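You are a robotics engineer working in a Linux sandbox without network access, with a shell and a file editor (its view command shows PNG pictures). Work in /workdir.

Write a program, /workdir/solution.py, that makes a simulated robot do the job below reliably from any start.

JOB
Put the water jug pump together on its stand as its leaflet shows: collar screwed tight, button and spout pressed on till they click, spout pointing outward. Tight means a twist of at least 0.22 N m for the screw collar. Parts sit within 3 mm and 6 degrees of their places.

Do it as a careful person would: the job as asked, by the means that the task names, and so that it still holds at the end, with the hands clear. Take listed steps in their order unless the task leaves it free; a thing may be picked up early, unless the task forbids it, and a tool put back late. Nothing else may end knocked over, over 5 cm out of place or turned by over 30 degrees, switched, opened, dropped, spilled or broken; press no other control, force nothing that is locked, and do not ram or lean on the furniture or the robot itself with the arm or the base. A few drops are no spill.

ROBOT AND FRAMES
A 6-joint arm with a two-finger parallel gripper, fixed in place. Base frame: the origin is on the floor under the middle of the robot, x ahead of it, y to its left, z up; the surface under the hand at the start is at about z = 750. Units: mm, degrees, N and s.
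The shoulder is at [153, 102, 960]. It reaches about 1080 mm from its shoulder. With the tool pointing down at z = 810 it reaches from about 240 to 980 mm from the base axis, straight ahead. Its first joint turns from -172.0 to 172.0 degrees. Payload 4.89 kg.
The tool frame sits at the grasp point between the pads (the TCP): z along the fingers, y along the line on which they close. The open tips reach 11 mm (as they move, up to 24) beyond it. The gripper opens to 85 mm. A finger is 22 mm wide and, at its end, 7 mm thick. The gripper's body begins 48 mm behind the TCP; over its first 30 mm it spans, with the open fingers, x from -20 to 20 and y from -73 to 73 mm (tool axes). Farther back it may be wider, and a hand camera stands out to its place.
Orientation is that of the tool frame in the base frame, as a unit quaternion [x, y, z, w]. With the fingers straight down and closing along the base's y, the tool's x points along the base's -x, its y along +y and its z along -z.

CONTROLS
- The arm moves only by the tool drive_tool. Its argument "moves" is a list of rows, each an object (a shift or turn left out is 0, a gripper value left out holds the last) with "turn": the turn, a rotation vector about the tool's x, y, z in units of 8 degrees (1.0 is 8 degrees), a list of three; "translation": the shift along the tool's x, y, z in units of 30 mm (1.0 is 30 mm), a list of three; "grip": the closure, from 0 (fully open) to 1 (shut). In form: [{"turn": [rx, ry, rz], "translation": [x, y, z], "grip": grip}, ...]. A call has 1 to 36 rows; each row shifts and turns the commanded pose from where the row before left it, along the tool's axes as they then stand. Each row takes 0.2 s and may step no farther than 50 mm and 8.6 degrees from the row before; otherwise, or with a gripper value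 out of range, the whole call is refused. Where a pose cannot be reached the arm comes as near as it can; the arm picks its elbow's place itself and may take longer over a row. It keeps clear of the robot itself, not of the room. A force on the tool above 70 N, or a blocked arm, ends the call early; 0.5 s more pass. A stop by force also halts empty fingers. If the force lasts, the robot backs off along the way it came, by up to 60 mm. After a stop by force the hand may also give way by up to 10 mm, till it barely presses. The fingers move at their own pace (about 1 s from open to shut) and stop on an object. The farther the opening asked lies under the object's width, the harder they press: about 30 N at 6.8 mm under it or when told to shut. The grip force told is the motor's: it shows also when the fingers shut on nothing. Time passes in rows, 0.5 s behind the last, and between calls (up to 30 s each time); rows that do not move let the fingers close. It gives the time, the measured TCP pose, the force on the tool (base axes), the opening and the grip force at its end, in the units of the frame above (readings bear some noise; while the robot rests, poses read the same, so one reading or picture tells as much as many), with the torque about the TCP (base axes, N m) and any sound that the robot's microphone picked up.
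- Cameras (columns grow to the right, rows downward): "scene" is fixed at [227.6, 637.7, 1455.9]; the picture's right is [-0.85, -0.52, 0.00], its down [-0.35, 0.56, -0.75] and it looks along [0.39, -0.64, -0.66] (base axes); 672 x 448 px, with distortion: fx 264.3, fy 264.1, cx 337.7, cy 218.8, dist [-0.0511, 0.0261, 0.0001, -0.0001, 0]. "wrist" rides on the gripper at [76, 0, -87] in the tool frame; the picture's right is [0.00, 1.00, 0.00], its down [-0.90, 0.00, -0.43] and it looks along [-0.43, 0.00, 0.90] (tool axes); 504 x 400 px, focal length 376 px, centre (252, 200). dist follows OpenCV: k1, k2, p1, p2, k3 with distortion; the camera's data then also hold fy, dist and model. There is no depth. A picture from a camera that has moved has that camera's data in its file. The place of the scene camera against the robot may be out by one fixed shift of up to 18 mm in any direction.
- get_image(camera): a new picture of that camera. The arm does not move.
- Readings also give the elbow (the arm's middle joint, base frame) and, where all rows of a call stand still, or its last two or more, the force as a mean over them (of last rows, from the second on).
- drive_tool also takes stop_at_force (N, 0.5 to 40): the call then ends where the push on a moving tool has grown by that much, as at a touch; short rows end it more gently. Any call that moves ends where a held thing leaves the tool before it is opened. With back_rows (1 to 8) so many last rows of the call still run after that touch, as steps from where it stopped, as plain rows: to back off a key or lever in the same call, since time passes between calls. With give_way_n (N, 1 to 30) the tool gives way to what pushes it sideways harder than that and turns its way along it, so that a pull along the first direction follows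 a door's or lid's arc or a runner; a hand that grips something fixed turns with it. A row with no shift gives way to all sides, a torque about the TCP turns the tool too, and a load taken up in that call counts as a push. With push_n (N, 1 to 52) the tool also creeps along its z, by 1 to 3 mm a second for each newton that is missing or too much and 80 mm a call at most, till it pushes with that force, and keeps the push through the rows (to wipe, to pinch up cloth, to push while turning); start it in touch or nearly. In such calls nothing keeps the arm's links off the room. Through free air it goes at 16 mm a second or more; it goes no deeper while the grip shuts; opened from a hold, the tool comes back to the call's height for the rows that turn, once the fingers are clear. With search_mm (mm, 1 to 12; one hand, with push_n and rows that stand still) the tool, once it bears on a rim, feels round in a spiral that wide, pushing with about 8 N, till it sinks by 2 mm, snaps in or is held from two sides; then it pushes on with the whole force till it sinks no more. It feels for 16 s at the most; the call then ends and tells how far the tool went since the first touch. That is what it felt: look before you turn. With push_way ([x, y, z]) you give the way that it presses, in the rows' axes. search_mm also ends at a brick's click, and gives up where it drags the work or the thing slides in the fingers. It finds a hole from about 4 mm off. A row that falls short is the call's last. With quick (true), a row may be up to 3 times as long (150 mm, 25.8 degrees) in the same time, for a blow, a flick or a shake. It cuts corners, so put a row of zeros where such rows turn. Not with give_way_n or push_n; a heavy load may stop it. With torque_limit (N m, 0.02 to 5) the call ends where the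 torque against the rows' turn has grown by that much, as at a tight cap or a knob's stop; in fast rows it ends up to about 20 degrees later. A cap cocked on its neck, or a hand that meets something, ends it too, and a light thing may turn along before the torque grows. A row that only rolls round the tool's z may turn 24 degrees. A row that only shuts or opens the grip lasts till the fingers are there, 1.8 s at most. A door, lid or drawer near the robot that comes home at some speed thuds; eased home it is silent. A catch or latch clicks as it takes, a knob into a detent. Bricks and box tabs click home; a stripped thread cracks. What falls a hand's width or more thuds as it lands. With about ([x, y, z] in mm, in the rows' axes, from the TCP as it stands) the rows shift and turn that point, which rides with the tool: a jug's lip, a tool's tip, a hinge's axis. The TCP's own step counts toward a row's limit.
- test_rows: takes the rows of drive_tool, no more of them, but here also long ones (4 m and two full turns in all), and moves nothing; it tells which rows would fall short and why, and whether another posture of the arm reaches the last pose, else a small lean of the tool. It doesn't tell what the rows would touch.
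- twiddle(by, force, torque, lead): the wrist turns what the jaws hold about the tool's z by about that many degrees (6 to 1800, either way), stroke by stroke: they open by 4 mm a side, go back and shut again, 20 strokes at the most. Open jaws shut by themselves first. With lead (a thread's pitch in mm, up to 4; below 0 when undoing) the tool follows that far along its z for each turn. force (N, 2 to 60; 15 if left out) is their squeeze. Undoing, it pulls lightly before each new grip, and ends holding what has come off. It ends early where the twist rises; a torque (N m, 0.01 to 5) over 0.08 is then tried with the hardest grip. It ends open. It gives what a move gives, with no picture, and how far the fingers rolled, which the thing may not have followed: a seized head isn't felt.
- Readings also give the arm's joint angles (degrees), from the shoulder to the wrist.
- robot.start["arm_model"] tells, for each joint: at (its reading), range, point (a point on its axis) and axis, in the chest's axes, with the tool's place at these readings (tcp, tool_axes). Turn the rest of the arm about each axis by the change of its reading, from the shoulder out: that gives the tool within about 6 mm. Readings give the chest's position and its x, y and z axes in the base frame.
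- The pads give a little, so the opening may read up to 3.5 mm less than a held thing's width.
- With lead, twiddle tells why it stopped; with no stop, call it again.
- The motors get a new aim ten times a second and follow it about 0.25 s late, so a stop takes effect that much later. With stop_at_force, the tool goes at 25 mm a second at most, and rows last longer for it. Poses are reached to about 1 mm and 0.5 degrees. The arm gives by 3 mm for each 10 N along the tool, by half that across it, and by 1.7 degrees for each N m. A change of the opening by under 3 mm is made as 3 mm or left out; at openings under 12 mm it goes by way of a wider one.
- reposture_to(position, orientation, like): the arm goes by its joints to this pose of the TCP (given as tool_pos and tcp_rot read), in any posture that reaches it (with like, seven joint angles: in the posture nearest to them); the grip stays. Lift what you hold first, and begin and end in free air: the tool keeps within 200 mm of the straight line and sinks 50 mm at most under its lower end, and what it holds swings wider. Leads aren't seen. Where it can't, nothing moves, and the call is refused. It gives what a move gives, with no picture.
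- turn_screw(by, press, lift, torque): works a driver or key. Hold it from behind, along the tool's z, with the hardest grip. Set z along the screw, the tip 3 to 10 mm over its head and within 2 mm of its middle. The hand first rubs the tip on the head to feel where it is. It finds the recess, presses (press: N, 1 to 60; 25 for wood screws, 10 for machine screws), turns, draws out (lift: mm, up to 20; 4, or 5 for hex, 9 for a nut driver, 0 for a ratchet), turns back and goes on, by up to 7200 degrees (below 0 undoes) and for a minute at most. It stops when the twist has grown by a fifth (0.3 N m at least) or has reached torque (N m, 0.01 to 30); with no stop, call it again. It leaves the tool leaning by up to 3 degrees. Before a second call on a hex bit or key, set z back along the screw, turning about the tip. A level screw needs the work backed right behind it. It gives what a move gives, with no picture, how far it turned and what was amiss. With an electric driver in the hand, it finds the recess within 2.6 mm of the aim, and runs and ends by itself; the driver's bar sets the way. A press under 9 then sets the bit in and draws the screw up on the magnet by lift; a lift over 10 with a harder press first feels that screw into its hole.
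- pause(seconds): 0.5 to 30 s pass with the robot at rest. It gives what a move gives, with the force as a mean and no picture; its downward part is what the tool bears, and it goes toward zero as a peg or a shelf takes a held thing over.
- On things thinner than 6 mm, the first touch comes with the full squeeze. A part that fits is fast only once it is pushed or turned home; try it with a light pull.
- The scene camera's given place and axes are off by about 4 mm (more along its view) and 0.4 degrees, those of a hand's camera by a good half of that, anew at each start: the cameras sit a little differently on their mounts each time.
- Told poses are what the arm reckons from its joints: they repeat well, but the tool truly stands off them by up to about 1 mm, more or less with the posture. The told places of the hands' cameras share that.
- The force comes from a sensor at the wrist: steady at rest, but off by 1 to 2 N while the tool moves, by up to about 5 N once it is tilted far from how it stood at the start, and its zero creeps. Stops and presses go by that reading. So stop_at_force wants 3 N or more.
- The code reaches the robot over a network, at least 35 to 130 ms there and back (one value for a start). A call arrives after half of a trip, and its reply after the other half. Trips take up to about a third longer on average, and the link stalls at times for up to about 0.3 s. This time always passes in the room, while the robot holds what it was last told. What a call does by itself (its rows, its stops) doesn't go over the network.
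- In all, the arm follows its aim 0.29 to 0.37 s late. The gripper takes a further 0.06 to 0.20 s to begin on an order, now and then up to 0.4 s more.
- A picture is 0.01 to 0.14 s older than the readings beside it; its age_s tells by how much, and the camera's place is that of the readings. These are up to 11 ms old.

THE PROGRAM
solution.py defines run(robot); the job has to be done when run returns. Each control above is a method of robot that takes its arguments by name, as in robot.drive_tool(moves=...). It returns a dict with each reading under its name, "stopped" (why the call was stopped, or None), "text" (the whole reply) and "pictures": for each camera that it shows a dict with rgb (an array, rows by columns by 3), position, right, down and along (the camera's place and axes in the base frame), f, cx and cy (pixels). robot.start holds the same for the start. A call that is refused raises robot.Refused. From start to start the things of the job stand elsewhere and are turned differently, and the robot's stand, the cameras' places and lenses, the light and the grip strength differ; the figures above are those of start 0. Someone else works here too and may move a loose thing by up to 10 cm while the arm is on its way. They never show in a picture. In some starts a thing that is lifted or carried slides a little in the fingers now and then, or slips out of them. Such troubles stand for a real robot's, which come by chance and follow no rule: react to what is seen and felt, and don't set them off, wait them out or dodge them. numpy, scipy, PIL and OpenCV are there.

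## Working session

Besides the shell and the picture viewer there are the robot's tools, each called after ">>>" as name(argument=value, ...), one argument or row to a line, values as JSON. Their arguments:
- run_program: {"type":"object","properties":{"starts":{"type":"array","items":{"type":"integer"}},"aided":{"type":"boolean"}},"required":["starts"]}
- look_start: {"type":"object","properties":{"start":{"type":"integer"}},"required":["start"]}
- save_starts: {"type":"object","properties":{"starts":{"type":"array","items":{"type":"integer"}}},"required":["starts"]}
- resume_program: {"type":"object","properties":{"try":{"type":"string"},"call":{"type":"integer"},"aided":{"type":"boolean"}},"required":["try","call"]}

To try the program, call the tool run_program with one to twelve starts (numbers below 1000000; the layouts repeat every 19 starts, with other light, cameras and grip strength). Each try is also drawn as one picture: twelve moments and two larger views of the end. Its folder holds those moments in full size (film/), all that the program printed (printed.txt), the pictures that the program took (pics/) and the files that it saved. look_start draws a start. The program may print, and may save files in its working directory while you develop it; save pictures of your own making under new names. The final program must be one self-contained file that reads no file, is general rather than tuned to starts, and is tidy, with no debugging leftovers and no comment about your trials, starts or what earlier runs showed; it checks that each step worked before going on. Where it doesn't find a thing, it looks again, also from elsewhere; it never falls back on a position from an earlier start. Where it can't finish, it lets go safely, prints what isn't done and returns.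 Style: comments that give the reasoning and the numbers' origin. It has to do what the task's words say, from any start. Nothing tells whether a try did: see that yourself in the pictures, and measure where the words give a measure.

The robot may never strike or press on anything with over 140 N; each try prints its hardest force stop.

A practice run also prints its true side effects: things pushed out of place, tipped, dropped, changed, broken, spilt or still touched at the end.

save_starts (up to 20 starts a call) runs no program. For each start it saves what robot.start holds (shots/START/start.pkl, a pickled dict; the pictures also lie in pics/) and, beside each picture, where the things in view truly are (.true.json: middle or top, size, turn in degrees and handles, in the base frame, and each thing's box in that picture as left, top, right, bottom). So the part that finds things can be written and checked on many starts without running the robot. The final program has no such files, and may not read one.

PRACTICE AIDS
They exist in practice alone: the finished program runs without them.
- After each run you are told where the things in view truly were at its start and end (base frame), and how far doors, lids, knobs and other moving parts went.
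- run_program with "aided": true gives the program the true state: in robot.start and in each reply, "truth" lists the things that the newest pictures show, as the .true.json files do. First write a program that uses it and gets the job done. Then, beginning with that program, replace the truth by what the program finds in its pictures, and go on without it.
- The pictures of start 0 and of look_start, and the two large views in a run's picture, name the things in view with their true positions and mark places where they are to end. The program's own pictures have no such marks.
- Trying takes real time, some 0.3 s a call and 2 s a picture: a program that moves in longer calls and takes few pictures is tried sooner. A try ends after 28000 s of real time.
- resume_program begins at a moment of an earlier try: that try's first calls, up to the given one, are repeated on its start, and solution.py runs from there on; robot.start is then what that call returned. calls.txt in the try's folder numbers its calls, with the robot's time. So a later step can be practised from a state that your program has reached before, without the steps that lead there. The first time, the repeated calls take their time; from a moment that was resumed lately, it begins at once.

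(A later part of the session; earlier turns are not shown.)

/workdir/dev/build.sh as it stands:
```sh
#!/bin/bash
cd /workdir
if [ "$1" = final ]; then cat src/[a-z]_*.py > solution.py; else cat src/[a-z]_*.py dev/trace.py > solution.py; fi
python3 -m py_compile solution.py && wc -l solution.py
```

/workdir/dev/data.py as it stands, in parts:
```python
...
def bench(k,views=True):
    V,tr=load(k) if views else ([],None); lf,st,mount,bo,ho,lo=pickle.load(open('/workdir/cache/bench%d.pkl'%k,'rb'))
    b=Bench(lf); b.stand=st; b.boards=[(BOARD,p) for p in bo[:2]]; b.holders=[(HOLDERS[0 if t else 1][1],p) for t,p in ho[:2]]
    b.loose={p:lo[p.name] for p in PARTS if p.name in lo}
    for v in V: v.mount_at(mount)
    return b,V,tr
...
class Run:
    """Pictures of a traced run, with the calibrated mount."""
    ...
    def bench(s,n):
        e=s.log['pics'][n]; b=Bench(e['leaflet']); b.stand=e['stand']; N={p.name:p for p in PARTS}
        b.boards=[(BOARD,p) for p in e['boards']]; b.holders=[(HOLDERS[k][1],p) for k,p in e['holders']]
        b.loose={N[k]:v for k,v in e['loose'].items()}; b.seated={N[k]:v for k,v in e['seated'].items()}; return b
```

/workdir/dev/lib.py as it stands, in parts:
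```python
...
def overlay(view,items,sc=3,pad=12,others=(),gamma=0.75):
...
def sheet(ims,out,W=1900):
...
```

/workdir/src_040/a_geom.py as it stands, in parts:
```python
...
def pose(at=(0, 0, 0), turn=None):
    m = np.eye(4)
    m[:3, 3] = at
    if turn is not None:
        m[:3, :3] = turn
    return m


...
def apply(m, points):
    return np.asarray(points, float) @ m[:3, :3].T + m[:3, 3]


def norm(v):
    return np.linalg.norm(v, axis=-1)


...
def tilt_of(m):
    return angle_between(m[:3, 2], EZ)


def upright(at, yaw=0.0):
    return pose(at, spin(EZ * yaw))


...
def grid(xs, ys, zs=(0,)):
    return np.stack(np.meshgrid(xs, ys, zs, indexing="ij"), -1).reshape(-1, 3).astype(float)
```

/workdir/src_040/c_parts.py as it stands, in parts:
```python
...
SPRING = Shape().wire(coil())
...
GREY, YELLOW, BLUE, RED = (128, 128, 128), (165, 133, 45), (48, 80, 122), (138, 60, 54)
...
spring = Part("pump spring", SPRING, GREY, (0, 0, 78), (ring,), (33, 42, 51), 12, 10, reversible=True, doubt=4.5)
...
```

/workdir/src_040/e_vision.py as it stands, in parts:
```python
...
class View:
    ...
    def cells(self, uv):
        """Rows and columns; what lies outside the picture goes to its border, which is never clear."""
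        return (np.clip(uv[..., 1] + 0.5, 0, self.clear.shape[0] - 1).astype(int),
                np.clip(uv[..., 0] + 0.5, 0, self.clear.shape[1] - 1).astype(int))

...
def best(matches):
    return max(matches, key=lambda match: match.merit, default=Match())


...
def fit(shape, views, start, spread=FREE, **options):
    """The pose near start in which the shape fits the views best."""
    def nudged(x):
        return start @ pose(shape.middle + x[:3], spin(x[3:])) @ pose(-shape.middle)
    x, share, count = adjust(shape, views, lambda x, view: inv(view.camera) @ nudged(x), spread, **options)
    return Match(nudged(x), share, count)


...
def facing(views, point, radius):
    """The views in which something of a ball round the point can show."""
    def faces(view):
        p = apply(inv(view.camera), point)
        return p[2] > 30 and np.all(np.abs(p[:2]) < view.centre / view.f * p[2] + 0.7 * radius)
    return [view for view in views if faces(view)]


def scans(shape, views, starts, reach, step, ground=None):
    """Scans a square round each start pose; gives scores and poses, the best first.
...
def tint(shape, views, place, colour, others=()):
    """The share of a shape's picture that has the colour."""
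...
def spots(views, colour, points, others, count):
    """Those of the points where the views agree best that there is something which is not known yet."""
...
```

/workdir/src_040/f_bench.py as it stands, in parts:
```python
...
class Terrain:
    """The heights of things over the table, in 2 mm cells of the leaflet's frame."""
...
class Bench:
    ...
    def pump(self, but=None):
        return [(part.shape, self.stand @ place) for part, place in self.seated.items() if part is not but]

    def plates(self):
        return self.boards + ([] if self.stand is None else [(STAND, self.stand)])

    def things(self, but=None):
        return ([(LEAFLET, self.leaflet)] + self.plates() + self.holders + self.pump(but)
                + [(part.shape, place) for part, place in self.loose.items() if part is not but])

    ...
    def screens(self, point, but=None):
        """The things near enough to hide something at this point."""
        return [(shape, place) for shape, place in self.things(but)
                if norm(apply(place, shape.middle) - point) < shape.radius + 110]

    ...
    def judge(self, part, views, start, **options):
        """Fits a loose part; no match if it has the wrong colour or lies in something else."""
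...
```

>>> run_program(
  starts=[149,150,151,152,153,154,155,156,157,158,159,160],
  aided=false,
)

```text
start 149: the program ran to its end; ended at 712 s after 407 calls; force stops 0; side effects: none; picture: runs/040_start149/film.png
truly, at the start (base frame, mm): pump stand middle [629.0, -81.0, 790.0], turned -92.0 degrees; neck bung middle [461.0, 75.0, 758.0], turned 88.0 degrees; pump body middle [469.0, -49.0, 778.0], turned 23.0 degrees; riser tube middle [702.0, 49.0, 792.0], turned -141.0 degrees; valve ring middle [613.0, 333.0, 757.0], turned -54.0 degrees; pump spring middle [712.0, 227.0, 790.0], turned 136.0 degrees; pump bellows middle [672.0, -506.0, 782.0], turned -142.0 degrees; screw collar middle [491.0, -224.0, 764.0], turned -129.0 degrees; press button middle [693.0, -256.0, 767.0], turned 69.0 degrees; pump spout middle [670.0, -349.0, 808.0], turned -90.0 degrees; pump parts board middle [624.0, 141.0, 770.0], turned -86.0 degrees; pump leaflet middle [848.0, -69.0, 883.0], turned -92.0 degrees; spout board middle [615.0, -315.0, 764.0], turned -90.0 degrees
truly, at the end (base frame, mm): pump stand middle [629.0, -81.0, 790.0], turned -92.0 degrees; pump body middle [629.0, -87.0, 821.0], turned -91.0 degrees; pump bellows middle [629.0, -67.0, 876.0], turned -111.0 degrees; screw collar middle [629.0, -67.0, 847.0], turned 32.0 degrees; press button middle [629.0, -67.0, 908.0], turned 24.0 degrees; pump spout middle [627.0, -163.0, 866.0], turned -91.0 degrees; pump leaflet middle [848.0, -69.0, 883.0], turned -92.0 degrees; pump parts board middle [624.0, 141.0, 770.0], turned -86.0 degrees; spout board middle [615.0, -315.0, 764.0], turned -90.0 degrees
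The pump is together.

start 150: the program ran to its end; ended at 731 s after 410 calls; force stops 0; side effects: none; picture: runs/040_start150/film.png
truly, at the start (base frame, mm): pump stand middle [725.0, -5.0, 790.0], turned -90.0 degrees; neck bung middle [757.0, 180.0, 766.0], turned 14.0 degrees; pump body middle [602.0, 318.0, 783.0], turned -139.0 degrees; riser tube middle [788.0, 291.0, 792.0], turned -143.0 degrees; valve ring middle [737.0, 344.0, 757.0], turned 35.0 degrees; pump spring middle [565.0, 151.0, 782.0], turned 68.0 degrees; pump bellows middle [676.0, -358.0, 790.0], turned 2.0 degrees; screw collar middle [665.0, -177.0, 765.0], turned -21.0 degrees; press button middle [555.0, -334.0, 759.0], turned 145.0 degrees; pump spout middle [783.0, -325.0, 808.0], turned -90.0 degrees; pump parts board middle [715.0, 215.0, 770.0], turned -90.0 degrees
truly, at the end (base frame, mm): pump stand middle [725.0, -5.0, 790.0], turned -90.0 degrees; pump body middle [725.0, -10.0, 821.0], turned -89.0 degrees; pump bellows middle [725.0, 11.0, 876.0], turned 34.0 degrees; screw collar middle [725.0, 11.0, 847.0], turned -115.0 degrees; press button middle [725.0, 11.0, 908.0], turned -169.0 degrees; pump spout middle [727.0, -86.0, 866.0], turned -89.0 degrees; pump parts board middle [715.0, 215.0, 770.0], turned -90.0 degrees; pump leaflet middle [965.0, -21.0, 883.0], turned -91.0 degrees
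The pump is together.

start 151: the program ran to its end; ended at 797 s after 449 calls; force stops 0; side effects: none; picture: runs/040_start151/film.png
truly, at the start (base frame, mm): pump stand middle [606.0, 75.0, 790.0], turned -92.0 degrees; neck bung middle [741.0, 451.0, 758.0], turned 156.0 degrees; pump body middle [669.0, 328.0, 786.0], turned -5.0 degrees; riser tube middle [366.0, 259.0, 784.0], turned 101.0 degrees; valve ring middle [525.0, 223.0, 761.0], turned 98.0 degrees; pump spring middle [729.0, 147.0, 782.0], turned 75.0 degrees; pump bellows middle [757.0, -66.0, 782.0], turned 107.0 degrees; screw collar middle [607.0, -211.0, 768.0], turned -65.0 degrees; press button middle [467.0, -330.0, 759.0], turned 38.0 degrees; pump spout middle [670.0, -199.0, 808.0], turned -90.0 degrees; spout board middle [615.0, -165.0, 764.0], turned -90.0 degrees
truly, at the end (base frame, mm): pump stand middle [536.0, 55.0, 790.0], turned -82.0 degrees; pump body middle [537.0, 49.0, 822.0], turned -82.0 degrees; riser tube middle [534.0, 70.0, 816.0], turned 91.0 degrees; valve ring middle [534.0, 70.0, 838.0], turned 88.0 degrees; pump spring middle [729.0, 147.0, 782.0], turned 75.0 degrees; pump bellows middle [757.0, -66.0, 782.0], turned 107.0 degrees; screw collar middle [607.0, -211.0, 768.0], turned -65.0 degrees; press button middle [467.0, -330.0, 759.0], turned 38.0 degrees; pump spout middle [670.0, -199.0, 808.0], turned -90.0 degrees
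Giving up: the pump spring is not in sight
Not done: pump spring, pump bellows, screw collar, press button, pump spout

start 152: the program ran to its end; ended at 707 s after 400 calls; force stops 0; side effects: none; picture: runs/040_start152/film.png
truly, at the start (base frame, mm): pump stand middle [641.0, -75.0, 790.0], turned -71.0 degrees; neck bung middle [615.0, 273.0, 762.0], turned 123.0 degrees; pump body middle [733.0, 245.0, 787.0], turned 148.0 degrees; riser tube middle [626.0, 349.0, 784.0], turned -124.0 degrees; valve ring middle [563.0, 118.0, 765.0], turned -31.0 degrees; pump spring middle [478.0, 191.0, 782.0], turned -27.0 degrees; pump bellows middle [587.0, -400.0, 790.0], turned 161.0 degrees; screw collar middle [746.0, -361.0, 766.0], turned -79.0 degrees; press button middle [468.0, -260.0, 759.0], turned -175.0 degrees; pump spout middle [688.0, -345.0, 808.0], turned -85.0 degrees; pump parts board middle [636.0, 159.0, 770.0], turned -90.0 degrees
truly, at the end (base frame, mm): pump stand middle [641.0, -75.0, 790.0], turned -71.0 degrees; pump body middle [643.0, -80.0, 821.0], turned -70.0 degrees; pump bellows middle [636.0, -60.0, 876.0], turned -168.0 degrees; screw collar middle [636.0, -61.0, 847.0], turned 67.0 degrees; press button middle [636.0, -60.0, 908.0], turned -148.0 degrees; pump spout middle [669.0, -152.0, 866.0], turned -70.0 degrees; pump leaflet middle [875.0, -60.0, 883.0], turned -92.0 degrees; pump parts board middle [636.0, 159.0, 770.0], turned -90.0 degrees
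The pump is together.

start 153: the program ran to its end; ended at 703 s after 400 calls; force stops 0; side effects: none; picture: runs/040_start153/film.png
truly, at the start (base frame, mm): pump stand middle [686.0, 79.0, 790.0], turned -98.0 degrees; neck bung middle [527.0, 85.0, 758.0], turned 107.0 degrees; pump body middle [650.0, 384.0, 786.0], turned 101.0 degrees; riser tube middle [555.0, 217.0, 784.0], turned 100.0 degrees; valve ring middle [497.0, 237.0, 757.0], turned 24.0 degrees; pump spring middle [895.0, 406.0, 782.0], turned 128.0 degrees; pump bellows middle [483.0, -38.0, 782.0], turned 11.0 degrees; screw collar middle [651.0, -294.0, 764.0], turned 93.0 degrees; press button middle [891.0, -312.0, 759.0], turned -65.0 degrees; pump spout middle [712.0, -207.0, 808.0], turned -93.0 degrees; spout board middle [659.0, -170.0, 764.0], turned -93.0 degrees
truly, at the end (base frame, mm): pump stand middle [686.0, 79.0, 790.0], turned -98.0 degrees; pump body middle [685.0, 73.0, 821.0], turned -100.0 degrees; pump bellows middle [689.0, 94.0, 876.0], turned 26.0 degrees; screw collar middle [689.0, 93.0, 847.0], turned -6.0 degrees; press button middle [689.0, 94.0, 908.0], turned -36.0 degrees; pump spout middle [673.0, -3.0, 866.0], turned -99.0 degrees; pump leaflet middle [893.0, 69.0, 883.0], turned -90.0 degrees; pump parts board middle [665.0, 315.0, 770.0], turned -90.0 degrees; spout board middle [659.0, -170.0, 764.0], turned -93.0 degrees
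The pump is together.

start 154: the program ran to its end; ended at 781 s after 441 calls; force stops 0; side effects: none; picture: runs/040_start154/film.png
truly, at the start (base frame, mm): pump stand middle [700.0, -170.0, 790.0], turned -95.0 degrees; neck bung middle [537.0, -13.0, 758.0], turned -179.0 degrees; pump body middle [612.0, 182.0, 780.0], turned 160.0 degrees; riser tube middle [824.0, 207.0, 784.0], turned -16.0 degrees; valve ring middle [746.0, 155.0, 765.0], turned -24.0 degrees; pump spring middle [821.0, 39.0, 790.0], turned -46.0 degrees; pump bellows middle [678.0, -424.0, 790.0], turned -154.0 degrees; screw collar middle [544.0, -425.0, 760.0], turned -173.0 degrees; press button middle [674.0, -514.0, 767.0], turned -15.0 degrees; pump spout middle [770.0, -449.0, 808.0], turned -90.0 degrees
truly, at the end (base frame, mm): pump stand middle [700.0, -170.0, 790.0], turned -95.0 degrees; pump body middle [700.0, -176.0, 821.0], turned -94.0 degrees; pump bellows middle [702.0, -155.0, 876.0], turned -120.0 degrees; screw collar middle [701.0, -155.0, 847.0], turned 33.0 degrees; press button middle [702.0, -155.0, 908.0], turned 17.0 degrees; pump spout middle [695.0, -252.0, 866.0], turned -94.0 degrees; pump parts board middle [724.0, 75.0, 770.0], turned -91.0 degrees; pump leaflet middle [967.0, -185.0, 883.0], turned -93.0 degrees
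Trying again: the fingers did not close on the neck bung
The pump is together.

start 155: the program ran to its end; ended at 719 s after 402 calls; force stops 0; side effects: none; picture: runs/040_start155/film.png
truly, at the start (base frame, mm): pump stand middle [650.0, 76.0, 790.0], turned -87.0 degrees; neck bung middle [510.0, 392.0, 764.0], turned -143.0 degrees; pump body middle [478.0, 281.0, 778.0], turned 7.0 degrees; riser tube middle [812.0, 358.0, 784.0], turned -99.0 degrees; valve ring middle [660.0, 280.0, 765.0], turned 14.0 degrees; pump spring middle [497.0, 65.0, 782.0], turned -138.0 degrees; pump bellows middle [466.0, 142.0, 782.0], turned 23.0 degrees; screw collar middle [529.0, -267.0, 765.0], turned -29.0 degrees; press button middle [440.0, -76.0, 759.0], turned 62.0 degrees; pump spout middle [676.0, -211.0, 808.0], turned -92.0 degrees; spout board middle [622.0, -174.0, 764.0], turned -92.0 degrees; pump leaflet middle [857.0, 68.0, 883.0], turned -87.0 degrees
truly, at the end (base frame, mm): pump stand middle [650.0, 76.0, 790.0], turned -87.0 degrees; pump body middle [650.0, 70.0, 821.0], turned -86.0 degrees; pump bellows middle [649.0, 91.0, 876.0], turned 8.0 degrees; screw collar middle [649.0, 91.0, 847.0], turned -93.0 degrees; press button middle [649.0, 91.0, 908.0], turned 78.0 degrees; pump spout middle [656.0, -6.0, 866.0], turned -86.0 degrees; pump leaflet middle [857.0, 68.0, 883.0], turned -87.0 degrees; pump parts board middle [615.0, 315.0, 770.0], turned -90.0 degrees; spout board middle [622.0, -174.0, 764.0], turned -92.0 degrees
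The pump is together.

start 156: the program ran to its end; ended at 834 s after 485 calls; force stops 0; side effects: none; picture: runs/040_start156/film.png
truly, at the start (base frame, mm): pump stand middle [694.0, -215.0, 790.0], turned -88.0 degrees; neck bung middle [736.0, 156.0, 758.0], turned -77.0 degrees; pump body middle [529.0, 9.0, 781.0], turned -129.0 degrees; riser tube middle [678.0, -30.0, 792.0], turned 106.0 degrees; valve ring middle [920.0, 41.0, 757.0], turned -105.0 degrees; pump spring middle [508.0, -131.0, 782.0], turned -60.0 degrees; pump bellows middle [548.0, -225.0, 782.0], turned 7.0 degrees; screw collar middle [571.0, -661.0, 760.0], turned 96.0 degrees; press button middle [527.0, -455.0, 759.0], turned -165.0 degrees; pump spout middle [738.0, -470.0, 808.0], turned -88.0 degrees; spout board middle [682.0, -437.0, 764.0], turned -88.0 degrees
truly, at the end (base frame, mm): pump stand middle [694.0, -215.0, 790.0], turned -88.0 degrees; pump body middle [694.0, -220.0, 821.0], turned -89.0 degrees; pump bellows middle [694.0, -200.0, 876.0], turned 19.0 degrees; screw collar middle [694.0, -199.0, 847.0], turned -45.0 degrees; press button middle [694.0, -200.0, 908.0], turned -137.0 degrees; pump spout middle [695.0, -296.0, 866.0], turned -89.0 degrees; pump parts board middle [665.0, 15.0, 770.0], turned -90.0 degrees; pump leaflet middle [914.0, -219.0, 883.0], turned -89.0 degrees; spout board middle [682.0, -437.0, 764.0], turned -88.0 degrees
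Trying again: the neck bung is no longer where it was
Trying again: the pump body slipped out of the fingers
Trying again: the valve ring slipped out of the fingers
The pump is together.

start 157: the program ran to its end; ended at 694 s after 399 calls; force stops 0; side effects: none; picture: runs/040_start157/film.png
truly, at the start (base frame, mm): pump stand middle [675.0, 45.0, 790.0], turned -90.0 degrees; neck bung middle [719.0, 422.0, 758.0], turned 91.0 degrees; pump body middle [557.0, 233.0, 786.0], turned -174.0 degrees; riser tube middle [558.0, 134.0, 784.0], turned 167.0 degrees; valve ring middle [799.0, 284.0, 757.0], turned -2.0 degrees; pump spring middle [887.0, 324.0, 782.0], turned 142.0 degrees; pump bellows middle [585.0, -286.0, 790.0], turned -16.0 degrees; screw collar middle [541.0, -33.0, 760.0], turned -117.0 degrees; press button middle [850.0, -282.0, 759.0], turned 165.0 degrees; pump spout middle [735.0, -282.0, 808.0], turned -95.0 degrees; pump parts board middle [665.0, 265.0, 770.0], turned -90.0 degrees
truly, at the end (base frame, mm): pump stand middle [675.0, 45.0, 790.0], turned -90.0 degrees; pump body middle [675.0, 39.0, 821.0], turned -89.0 degrees; pump bellows middle [674.0, 59.0, 876.0], turned 11.0 degrees; screw collar middle [675.0, 60.0, 847.0], turned 59.0 degrees; press button middle [674.0, 59.0, 908.0], turned -164.0 degrees; pump spout middle [677.0, -37.0, 866.0], turned -89.0 degrees; pump parts board middle [665.0, 265.0, 770.0], turned -90.0 degrees; pump leaflet middle [915.0, 14.0, 883.0], turned -87.0 degrees
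The pump is together.

start 158: the program ran to its end; ended at 743 s after 435 calls; force stops 0; side effects: none; picture: runs/040_start158/film.png
truly, at the start (base frame, mm): pump stand middle [742.0, 71.0, 790.0], turned -103.0 degrees; neck bung middle [747.0, 303.0, 766.0], turned -78.0 degrees; pump body middle [644.0, 314.0, 786.0], turned -72.0 degrees; riser tube middle [873.0, 476.0, 784.0], turned -48.0 degrees; valve ring middle [757.0, 219.0, 765.0], turned -38.0 degrees; pump spring middle [937.0, 366.0, 782.0], turned 39.0 degrees; pump bellows middle [815.0, -124.0, 790.0], turned -19.0 degrees; screw collar middle [681.0, -149.0, 768.0], turned -2.0 degrees; press button middle [545.0, -190.0, 759.0], turned 25.0 degrees; pump spout middle [772.0, -216.0, 808.0], turned -90.0 degrees; spout board middle [717.0, -181.0, 764.0], turned -90.0 degrees
truly, at the end (base frame, mm): pump stand middle [742.0, 71.0, 790.0], turned -103.0 degrees; pump body middle [741.0, 65.0, 821.0], turned -105.0 degrees; pump bellows middle [747.0, 85.0, 876.0], turned -20.0 degrees; screw collar middle [746.0, 85.0, 847.0], turned -159.0 degrees; press button middle [747.0, 85.0, 908.0], turned 54.0 degrees; pump spout middle [720.0, -9.0, 866.0], turned -106.0 degrees; pump leaflet middle [974.0, 66.0, 883.0], turned -90.0 degrees; pump parts board middle [715.0, 315.0, 770.0], turned -90.0 degrees; spout board middle [718.0, -182.0, 764.0], turned -90.0 degrees
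The pump is together.

start 159: the program ran to its end; ended at 724 s after 419 calls; force stops 0; side effects: none; picture: runs/040_start159/film.png
truly, at the start (base frame, mm): pump stand middle [731.0, 333.0, 790.0], turned -37.0 degrees; neck bung middle [503.0, 253.0, 758.0], turned 140.0 degrees; pump body middle [401.0, 464.0, 783.0], turned -61.0 degrees; riser tube middle [493.0, 666.0, 784.0], turned 103.0 degrees; valve ring middle [414.0, 573.0, 757.0], turned 60.0 degrees; pump spring middle [548.0, 523.0, 790.0], turned -59.0 degrees; pump bellows middle [815.0, 75.0, 790.0], turned -155.0 degrees; screw collar middle [744.0, 116.0, 764.0], turned -55.0 degrees; press button middle [604.0, 236.0, 759.0], turned -146.0 degrees; pump spout middle [961.0, 149.0, 808.0], turned -40.0 degrees
truly, at the end (base frame, mm): pump stand middle [724.0, 304.0, 790.0], turned -32.0 degrees; pump body middle [729.0, 301.0, 821.0], turned -31.0 degrees; pump bellows middle [711.0, 312.0, 876.0], turned -121.0 degrees; screw collar middle [712.0, 312.0, 847.0], turned 120.0 degrees; press button middle [711.0, 312.0, 908.0], turned -160.0 degrees; pump spout middle [794.0, 261.0, 866.0], turned -31.0 degrees; pump leaflet middle [845.0, 503.0, 883.0], turned -45.0 degrees; pump parts board middle [549.0, 478.0, 770.0], turned -49.0 degrees
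The pump is together.

start 160: the program ran to its end; ended at 754 s after 431 calls; force stops 0; side effects: none; picture: runs/040_start160/film.png
truly, at the start (base frame, mm): pump stand middle [631.0, -27.0, 790.0], turned -96.0 degrees; neck bung middle [420.0, 189.0, 758.0], turned 9.0 degrees; pump body middle [662.0, 171.0, 786.0], turned 62.0 degrees; riser tube middle [664.0, 301.0, 792.0], turned 39.0 degrees; valve ring middle [549.0, 337.0, 757.0], turned 65.0 degrees; pump spring middle [514.0, 32.0, 782.0], turned -11.0 degrees; pump bellows middle [672.0, -199.0, 790.0], turned 85.0 degrees; screw collar middle [462.0, -265.0, 760.0], turned 167.0 degrees; press button middle [616.0, -325.0, 767.0], turned 73.0 degrees; pump spout middle [691.0, -314.0, 808.0], turned -93.0 degrees; spout board middle [637.0, -277.0, 764.0], turned -93.0 degrees
truly, at the end (base frame, mm): pump stand middle [631.0, -27.0, 790.0], turned -96.0 degrees; pump body middle [630.0, -33.0, 821.0], turned -95.0 degrees; pump bellows middle [631.0, -13.0, 876.0], turned 102.0 degrees; screw collar middle [632.0, -12.0, 847.0], turned 11.0 degrees; press button middle [631.0, -13.0, 908.0], turned 89.0 degrees; pump spout middle [622.0, -109.0, 866.0], turned -97.0 degrees; pump parts board middle [629.0, 204.0, 770.0], turned -89.0 degrees; pump leaflet middle [878.0, 3.0, 883.0], turned -91.0 degrees
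The pump is together.
```

View /workdir/runs/040_start151/film.png

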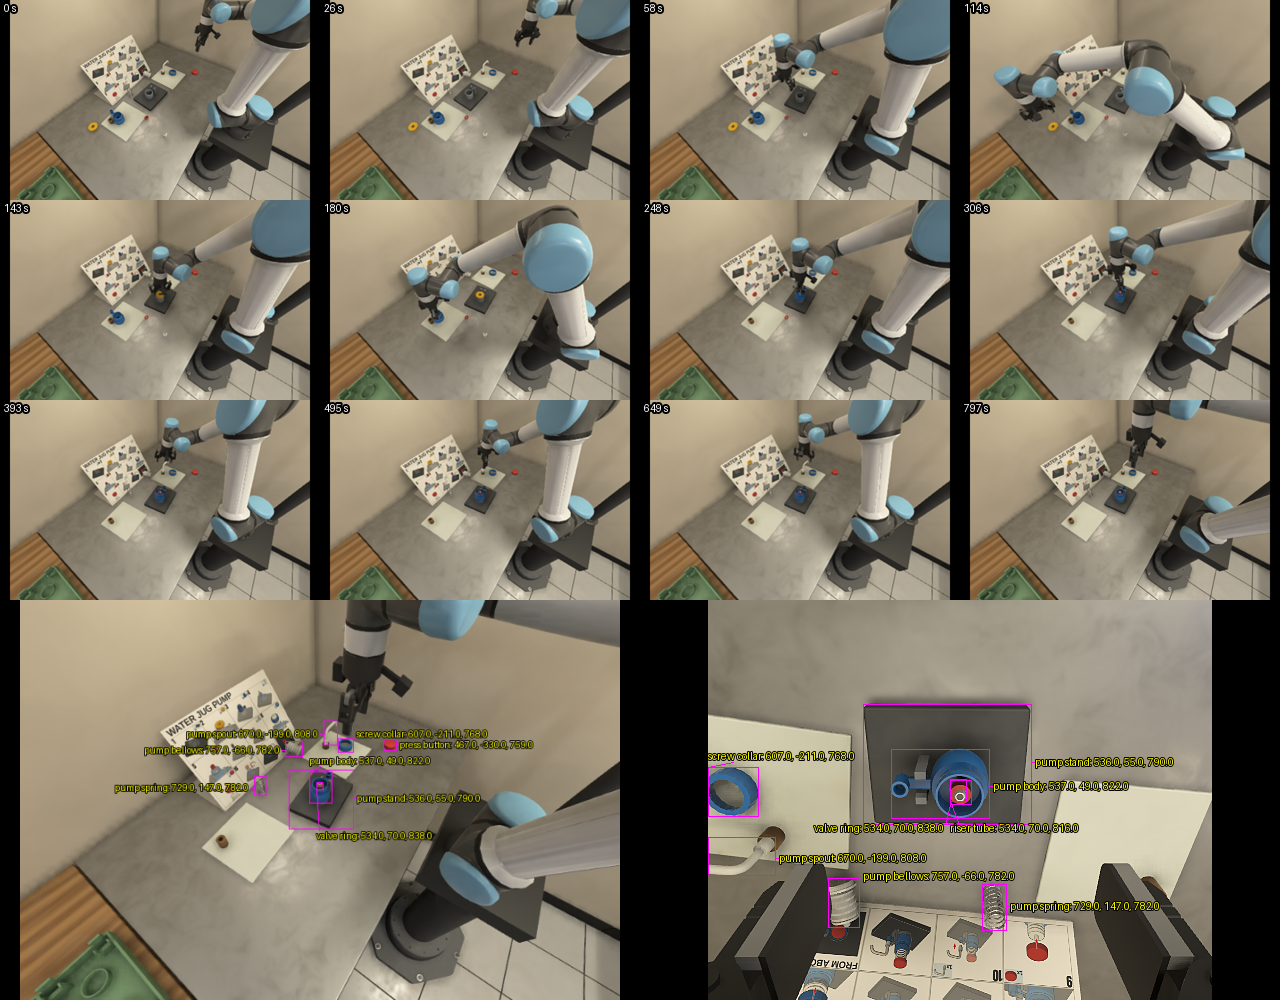

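```bash
cd /workdir && dev/build.sh
```

```text
1883 solution.py
```

>>> run_program(
  starts=[151,158],
  aided=true,
)

```text
start 151: the program ran to its end; ended at 837 s after 482 calls; force stops 0; side effects: none; picture: runs/041_start151/film.png
truly, at the start (base frame, mm): pump stand middle [606.0, 75.0, 790.0], turned -92.0 degrees; neck bung middle [741.0, 451.0, 758.0], turned 156.0 degrees; pump body middle [669.0, 328.0, 786.0], turned -5.0 degrees; riser tube middle [366.0, 259.0, 784.0], turned 101.0 degrees; valve ring middle [525.0, 223.0, 761.0], turned 98.0 degrees; pump spring middle [729.0, 147.0, 782.0], turned 75.0 degrees; pump bellows middle [757.0, -66.0, 782.0], turned 107.0 degrees; screw collar middle [607.0, -211.0, 768.0], turned -65.0 degrees; press button middle [467.0, -330.0, 759.0], turned 38.0 degrees; pump spout middle [670.0, -199.0, 808.0], turned -90.0 degrees; spout board middle [615.0, -165.0, 764.0], turned -90.0 degrees
truly, at the end (base frame, mm): pump stand middle [606.0, 75.0, 790.0], turned -92.0 degrees; pump body middle [607.0, 68.0, 822.0], turned -92.0 degrees; riser tube middle [607.0, 89.0, 816.0], turned 95.0 degrees; valve ring middle [607.0, 90.0, 838.0], turned 88.0 degrees; pump spring middle [729.0, 147.0, 782.0], turned 75.0 degrees; pump bellows middle [757.0, -66.0, 782.0], turned 107.0 degrees; screw collar middle [607.0, -211.0, 768.0], turned -65.0 degrees; press button middle [467.0, -330.0, 759.0], turned 38.0 degrees; pump spout middle [670.0, -199.0, 808.0], turned -90.0 degrees; pump leaflet middle [867.0, 73.0, 883.0], turned -89.0 degrees; pump parts board middle [629.0, 309.0, 770.0], turned -87.0 degrees; spout board middle [615.0, -165.0, 764.0], turned -90.0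 degrees
Trying again: the pump body slipped out of the fingers
Giving up: the pump spring is not in sight
Not done: pump spring, pump bellows, screw collar, press button, pump spout

start 158: the program ran to its end; ended at 736 s after 429 calls; force stops 0; side effects: none; picture: runs/041_start158/film.png
truly, at the start (base frame, mm): pump stand middle [742.0, 71.0, 790.0], turned -103.0 degrees; neck bung middle [747.0, 303.0, 766.0], turned -78.0 degrees; pump body middle [644.0, 314.0, 786.0], turned -72.0 degrees; riser tube middle [873.0, 476.0, 784.0], turned -48.0 degrees; valve ring middle [757.0, 219.0, 765.0], turned -38.0 degrees; pump spring middle [937.0, 366.0, 782.0], turned 39.0 degrees; pump bellows middle [815.0, -124.0, 790.0], turned -19.0 degrees; screw collar middle [681.0, -149.0, 768.0], turned -2.0 degrees; press button middle [545.0, -190.0, 759.0], turned 25.0 degrees; pump spout middle [772.0, -216.0, 808.0], turned -90.0 degrees; spout board middle [717.0, -181.0, 764.0], turned -90.0 degrees
truly, at the end (base frame, mm): pump stand middle [742.0, 71.0, 790.0], turned -103.0 degrees; pump body middle [740.0, 65.0, 821.0], turned -104.0 degrees; pump bellows middle [746.0, 85.0, 876.0], turned -35.0 degrees; screw collar middle [745.0, 85.0, 847.0], turned -158.0 degrees; press button middle [746.0, 85.0, 908.0], turned 55.0 degrees; pump spout middle [721.0, -9.0, 866.0], turned -105.0 degrees; pump leaflet middle [974.0, 66.0, 883.0], turned -90.0 degrees; pump parts board middle [715.0, 315.0, 770.0], turned -90.0 degrees; spout board middle [718.0, -181.0, 764.0], turned -90.0 degrees
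The pump is together.
```

```bash
cd /workdir && grep -E "explore|spring|survey" runs/041_start151/trace.txt | cut -c1-150; cat > /tmp/q.py <<'EOF'
exec(open('/workdir/dev/data.py').read())
import re
run='041_start151'; R=Run(run); tr=open('/workdir/runs/%s/trace.txt'%run).read(); ims=[]
for m in list(re.finditer(r' *\d+ +(\d+) +\d+ +survey +(\d+)',tr))[:4]:
    k,c=int(m[1]),int(m[2]); V=[R(i) for i in range(k-c+1,k+1)]; b=R.bench(max(k,22)); b.loose.pop(spring,None)
    true=upright((729,147,750),75)
    M=best(b.judge(spring,V,true@upright((0,0,0),t)) for t in range(0,360,45)); o=b.screens(true[:3,3],spring)
    F=best(fit(SPRING,facing(V,true[:3,3],40),true@upright((0,0,0),t),others=o) for t in range(0,360,45))
    print(k,'judge %.2f'%M.share,M.count,'fit %.2f'%F.share,F.count,F.place[:3,3],'tint %.2f'%tint(SPRING,V,F.place,GREY,o))
    everywhere = apply(b.leaflet, grid(range(-570, 571, 6), range(-760, 100, 6), (15, 45)))
    S=np.array(spots(V,GREY,everywhere,b.things(spring),24)); d=norm((S-true[:3,3])[:,:2]); print('  spot rank',d.argmin(),d.min())
    beds = Terrain(b.leaflet, b.plates() + b.pump())
    starts = [pose(S[d.argmin()], rest) @ pose(-SPRING.middle) for rest in spring.rests]
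    finds=scans(SPRING, V, starts, 28, 4, lambda p: beds.tops[beds.cells(p)])
    for score, place in finds[:4]+[f for f in finds if tilt_of(f[1])<1]:
        m=b.judge(spring,V,place); print('   %.2f'%score,place[:3,3],round(tilt_of(place)),'%.2f'%m.share,m.count)
    if len(ims)<10: ims+=[overlay(v,[(SPRING,F.place)],sc=4,pad=20) for v in facing(V,true[:3,3],10)]
sheet(ims,'/workdir/pics/a.png')
EOF
OMP_NUM_THREADS=1 python3 /tmp/q.py
```

```text
   0   0    0 > explore 
  27  13    2   survey  10
  37  17   41   find pump spring 0.30 [722.4 -76.2 763.3] t60.7 y-5
  37  17   48 explore  stand [605.9  90.3 749.9] t0.0 y-92 mount [-0.7 -1.   0.2] boards 2 missing ['valve ring', 'pump spring']
 173  56   65   survey  10
 206  64   67 > fit pump spring
 228  74   68   survey  10
 228  74   75   find pump spring 0.34 [724.4 -85.3 761.9] t63.7 y20
 235  76   77   find pump spring 0.32 [720.8 -73.9 764.2] t67.9 y127
 259  86   77   survey  10
 259  86   88   find pump spring 0.28 [ 668.5 -165.4  753.3] t13.5 y119
 265  88   89   find pump spring 0.34 [ 668.5 -163.8  749.9] t10.3 y153
 286  98   90   survey  10
 286  98   97   find pump spring 0.35 [695.3 646.9 756.3] t44.3 y100
 293 100   97   find pump spring 0.14 [682.2 656.3 759.5] t87.9 y37
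 315 110   98   survey  10
 315 110  105   find pump spring 0.31 [687.6 364.6 757.9] t19.1 y89
 320 112  106   find pump spring 0.27 [679.5 373.9 770.7] t24.3 y-74
 341 122  106   survey  10
 341 122  115   find pump spring 0.30 [719.2 -70.5 766. ] t62.1 y47
 348 124  116   find pump spring 0.22 [722.7 -72.5 766.2] t86.6 y108
 371 134  116   survey  10
 371 134  123   find pump spring 0.31 [ 667.7 -165.2  759.8] t18.9 y-122
 376 136  125   find pump spring 0.29 [ 675.  -169.3  756.9] t19.5 y125
 397 146  126   survey  10
 397 146  134   find pump spring 0.29 [ 673.2 -168.9  764.9] t20.1 y-109
 402 148  135   find pump spring 0.28 [ 676.1 -170.3  755.8] t23.0 y120
 424 158  136   survey  10
 424 158  146   find pump spring 0.31 [729.4 -70.5 760.3] t67.6 y-21
 431 160  148   find pump spring 0.24 [723.7 -72.8 761.3] t69.6 y-4
 452 170  149   survey  10
 452 170  155   find pump spring 0.33 [690.4 647.  754.8] t44.9 y50
 459 172  156   find pump spring 0.14 [692.5 657.3 758.9] t89.6 y4
 480 182  156   survey  10
 480 182  163   find pump spring 0.32 [712.9 -83.9 770.7] t71.2 y35
 480 182  163   ! locate pump spring Lost('the pump spring is not in sight')
 480 182  163   ! take pump spring Lost('the pump spring is not in sight')
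 480 182  163 ! fit pump spring Lost('the pump spring is not in sight')
13 judge 0.43 514 fit 0.42 575 [727.07 144.11 752.44] tint 1.00
  spot rank 20 132.92260844045106
   0.22 [615.15  98.06 777.15] 22 0.14 710
   0.22 [577.97  91.29 782.17] 45 0.00 0
   0.22 [630.97 101.76 782.16] 45 0.11 631
   0.21 [623.97 108.65 782.16] 45 0.00 0
   0.20 [604.93  83.29 771.97] 0 0.00 0
56 judge 0.46 303 fit 0.46 303 [732.26 147.64 755.56] tint 0.99
  spot rank 0 207.73132871380957
   0.22 [712.   -76.46 763.33] 90 0.19 911
   0.22 [727.04 -68.03 759.05] 45 0.26 809
   0.22 [726.6  -76.24 761.8 ] 68 0.26 769
   0.22 [730.69 -84.45 759.05] 45 0.24 804
   0.19 [754.01 -60.03 748.85] 0 0.17 916
74 judge 0.57 265 fit 0.57 265 [729.93 149.02 753.37] tint 0.99
  spot rank 2 184.0986981603315
   0.19 [755.99 -60.61 754.03] 23 0.16 838
   0.19 [716.14 -76.81 761.8 ] 68 0.32 709
   0.19 [772.91 -58.37 761.8 ] 68 0.18 826
   0.19 [720.59 -64.61 759.05] 45 0.23 829
   0.17 [739.56 -64.61 748.85] 0 0.16 833
86 judge 0.49 342 fit 0.49 343 [731.32 149.28 753.79] tint 0.99
  spot rank 20 201.75287021185713
   0.29 [684.75 364.63 754.03] 23 0.00 0
   0.28 [672.32 364.63 756.81] 0 0.00 0
   0.26 [678.54 375.39 754.03] 22 0.00 0
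   0.23 [694.36 371.1  767.01] 45 0.25 893
   0.28 [672.32 364.63 756.81] 0 0.00 0
```

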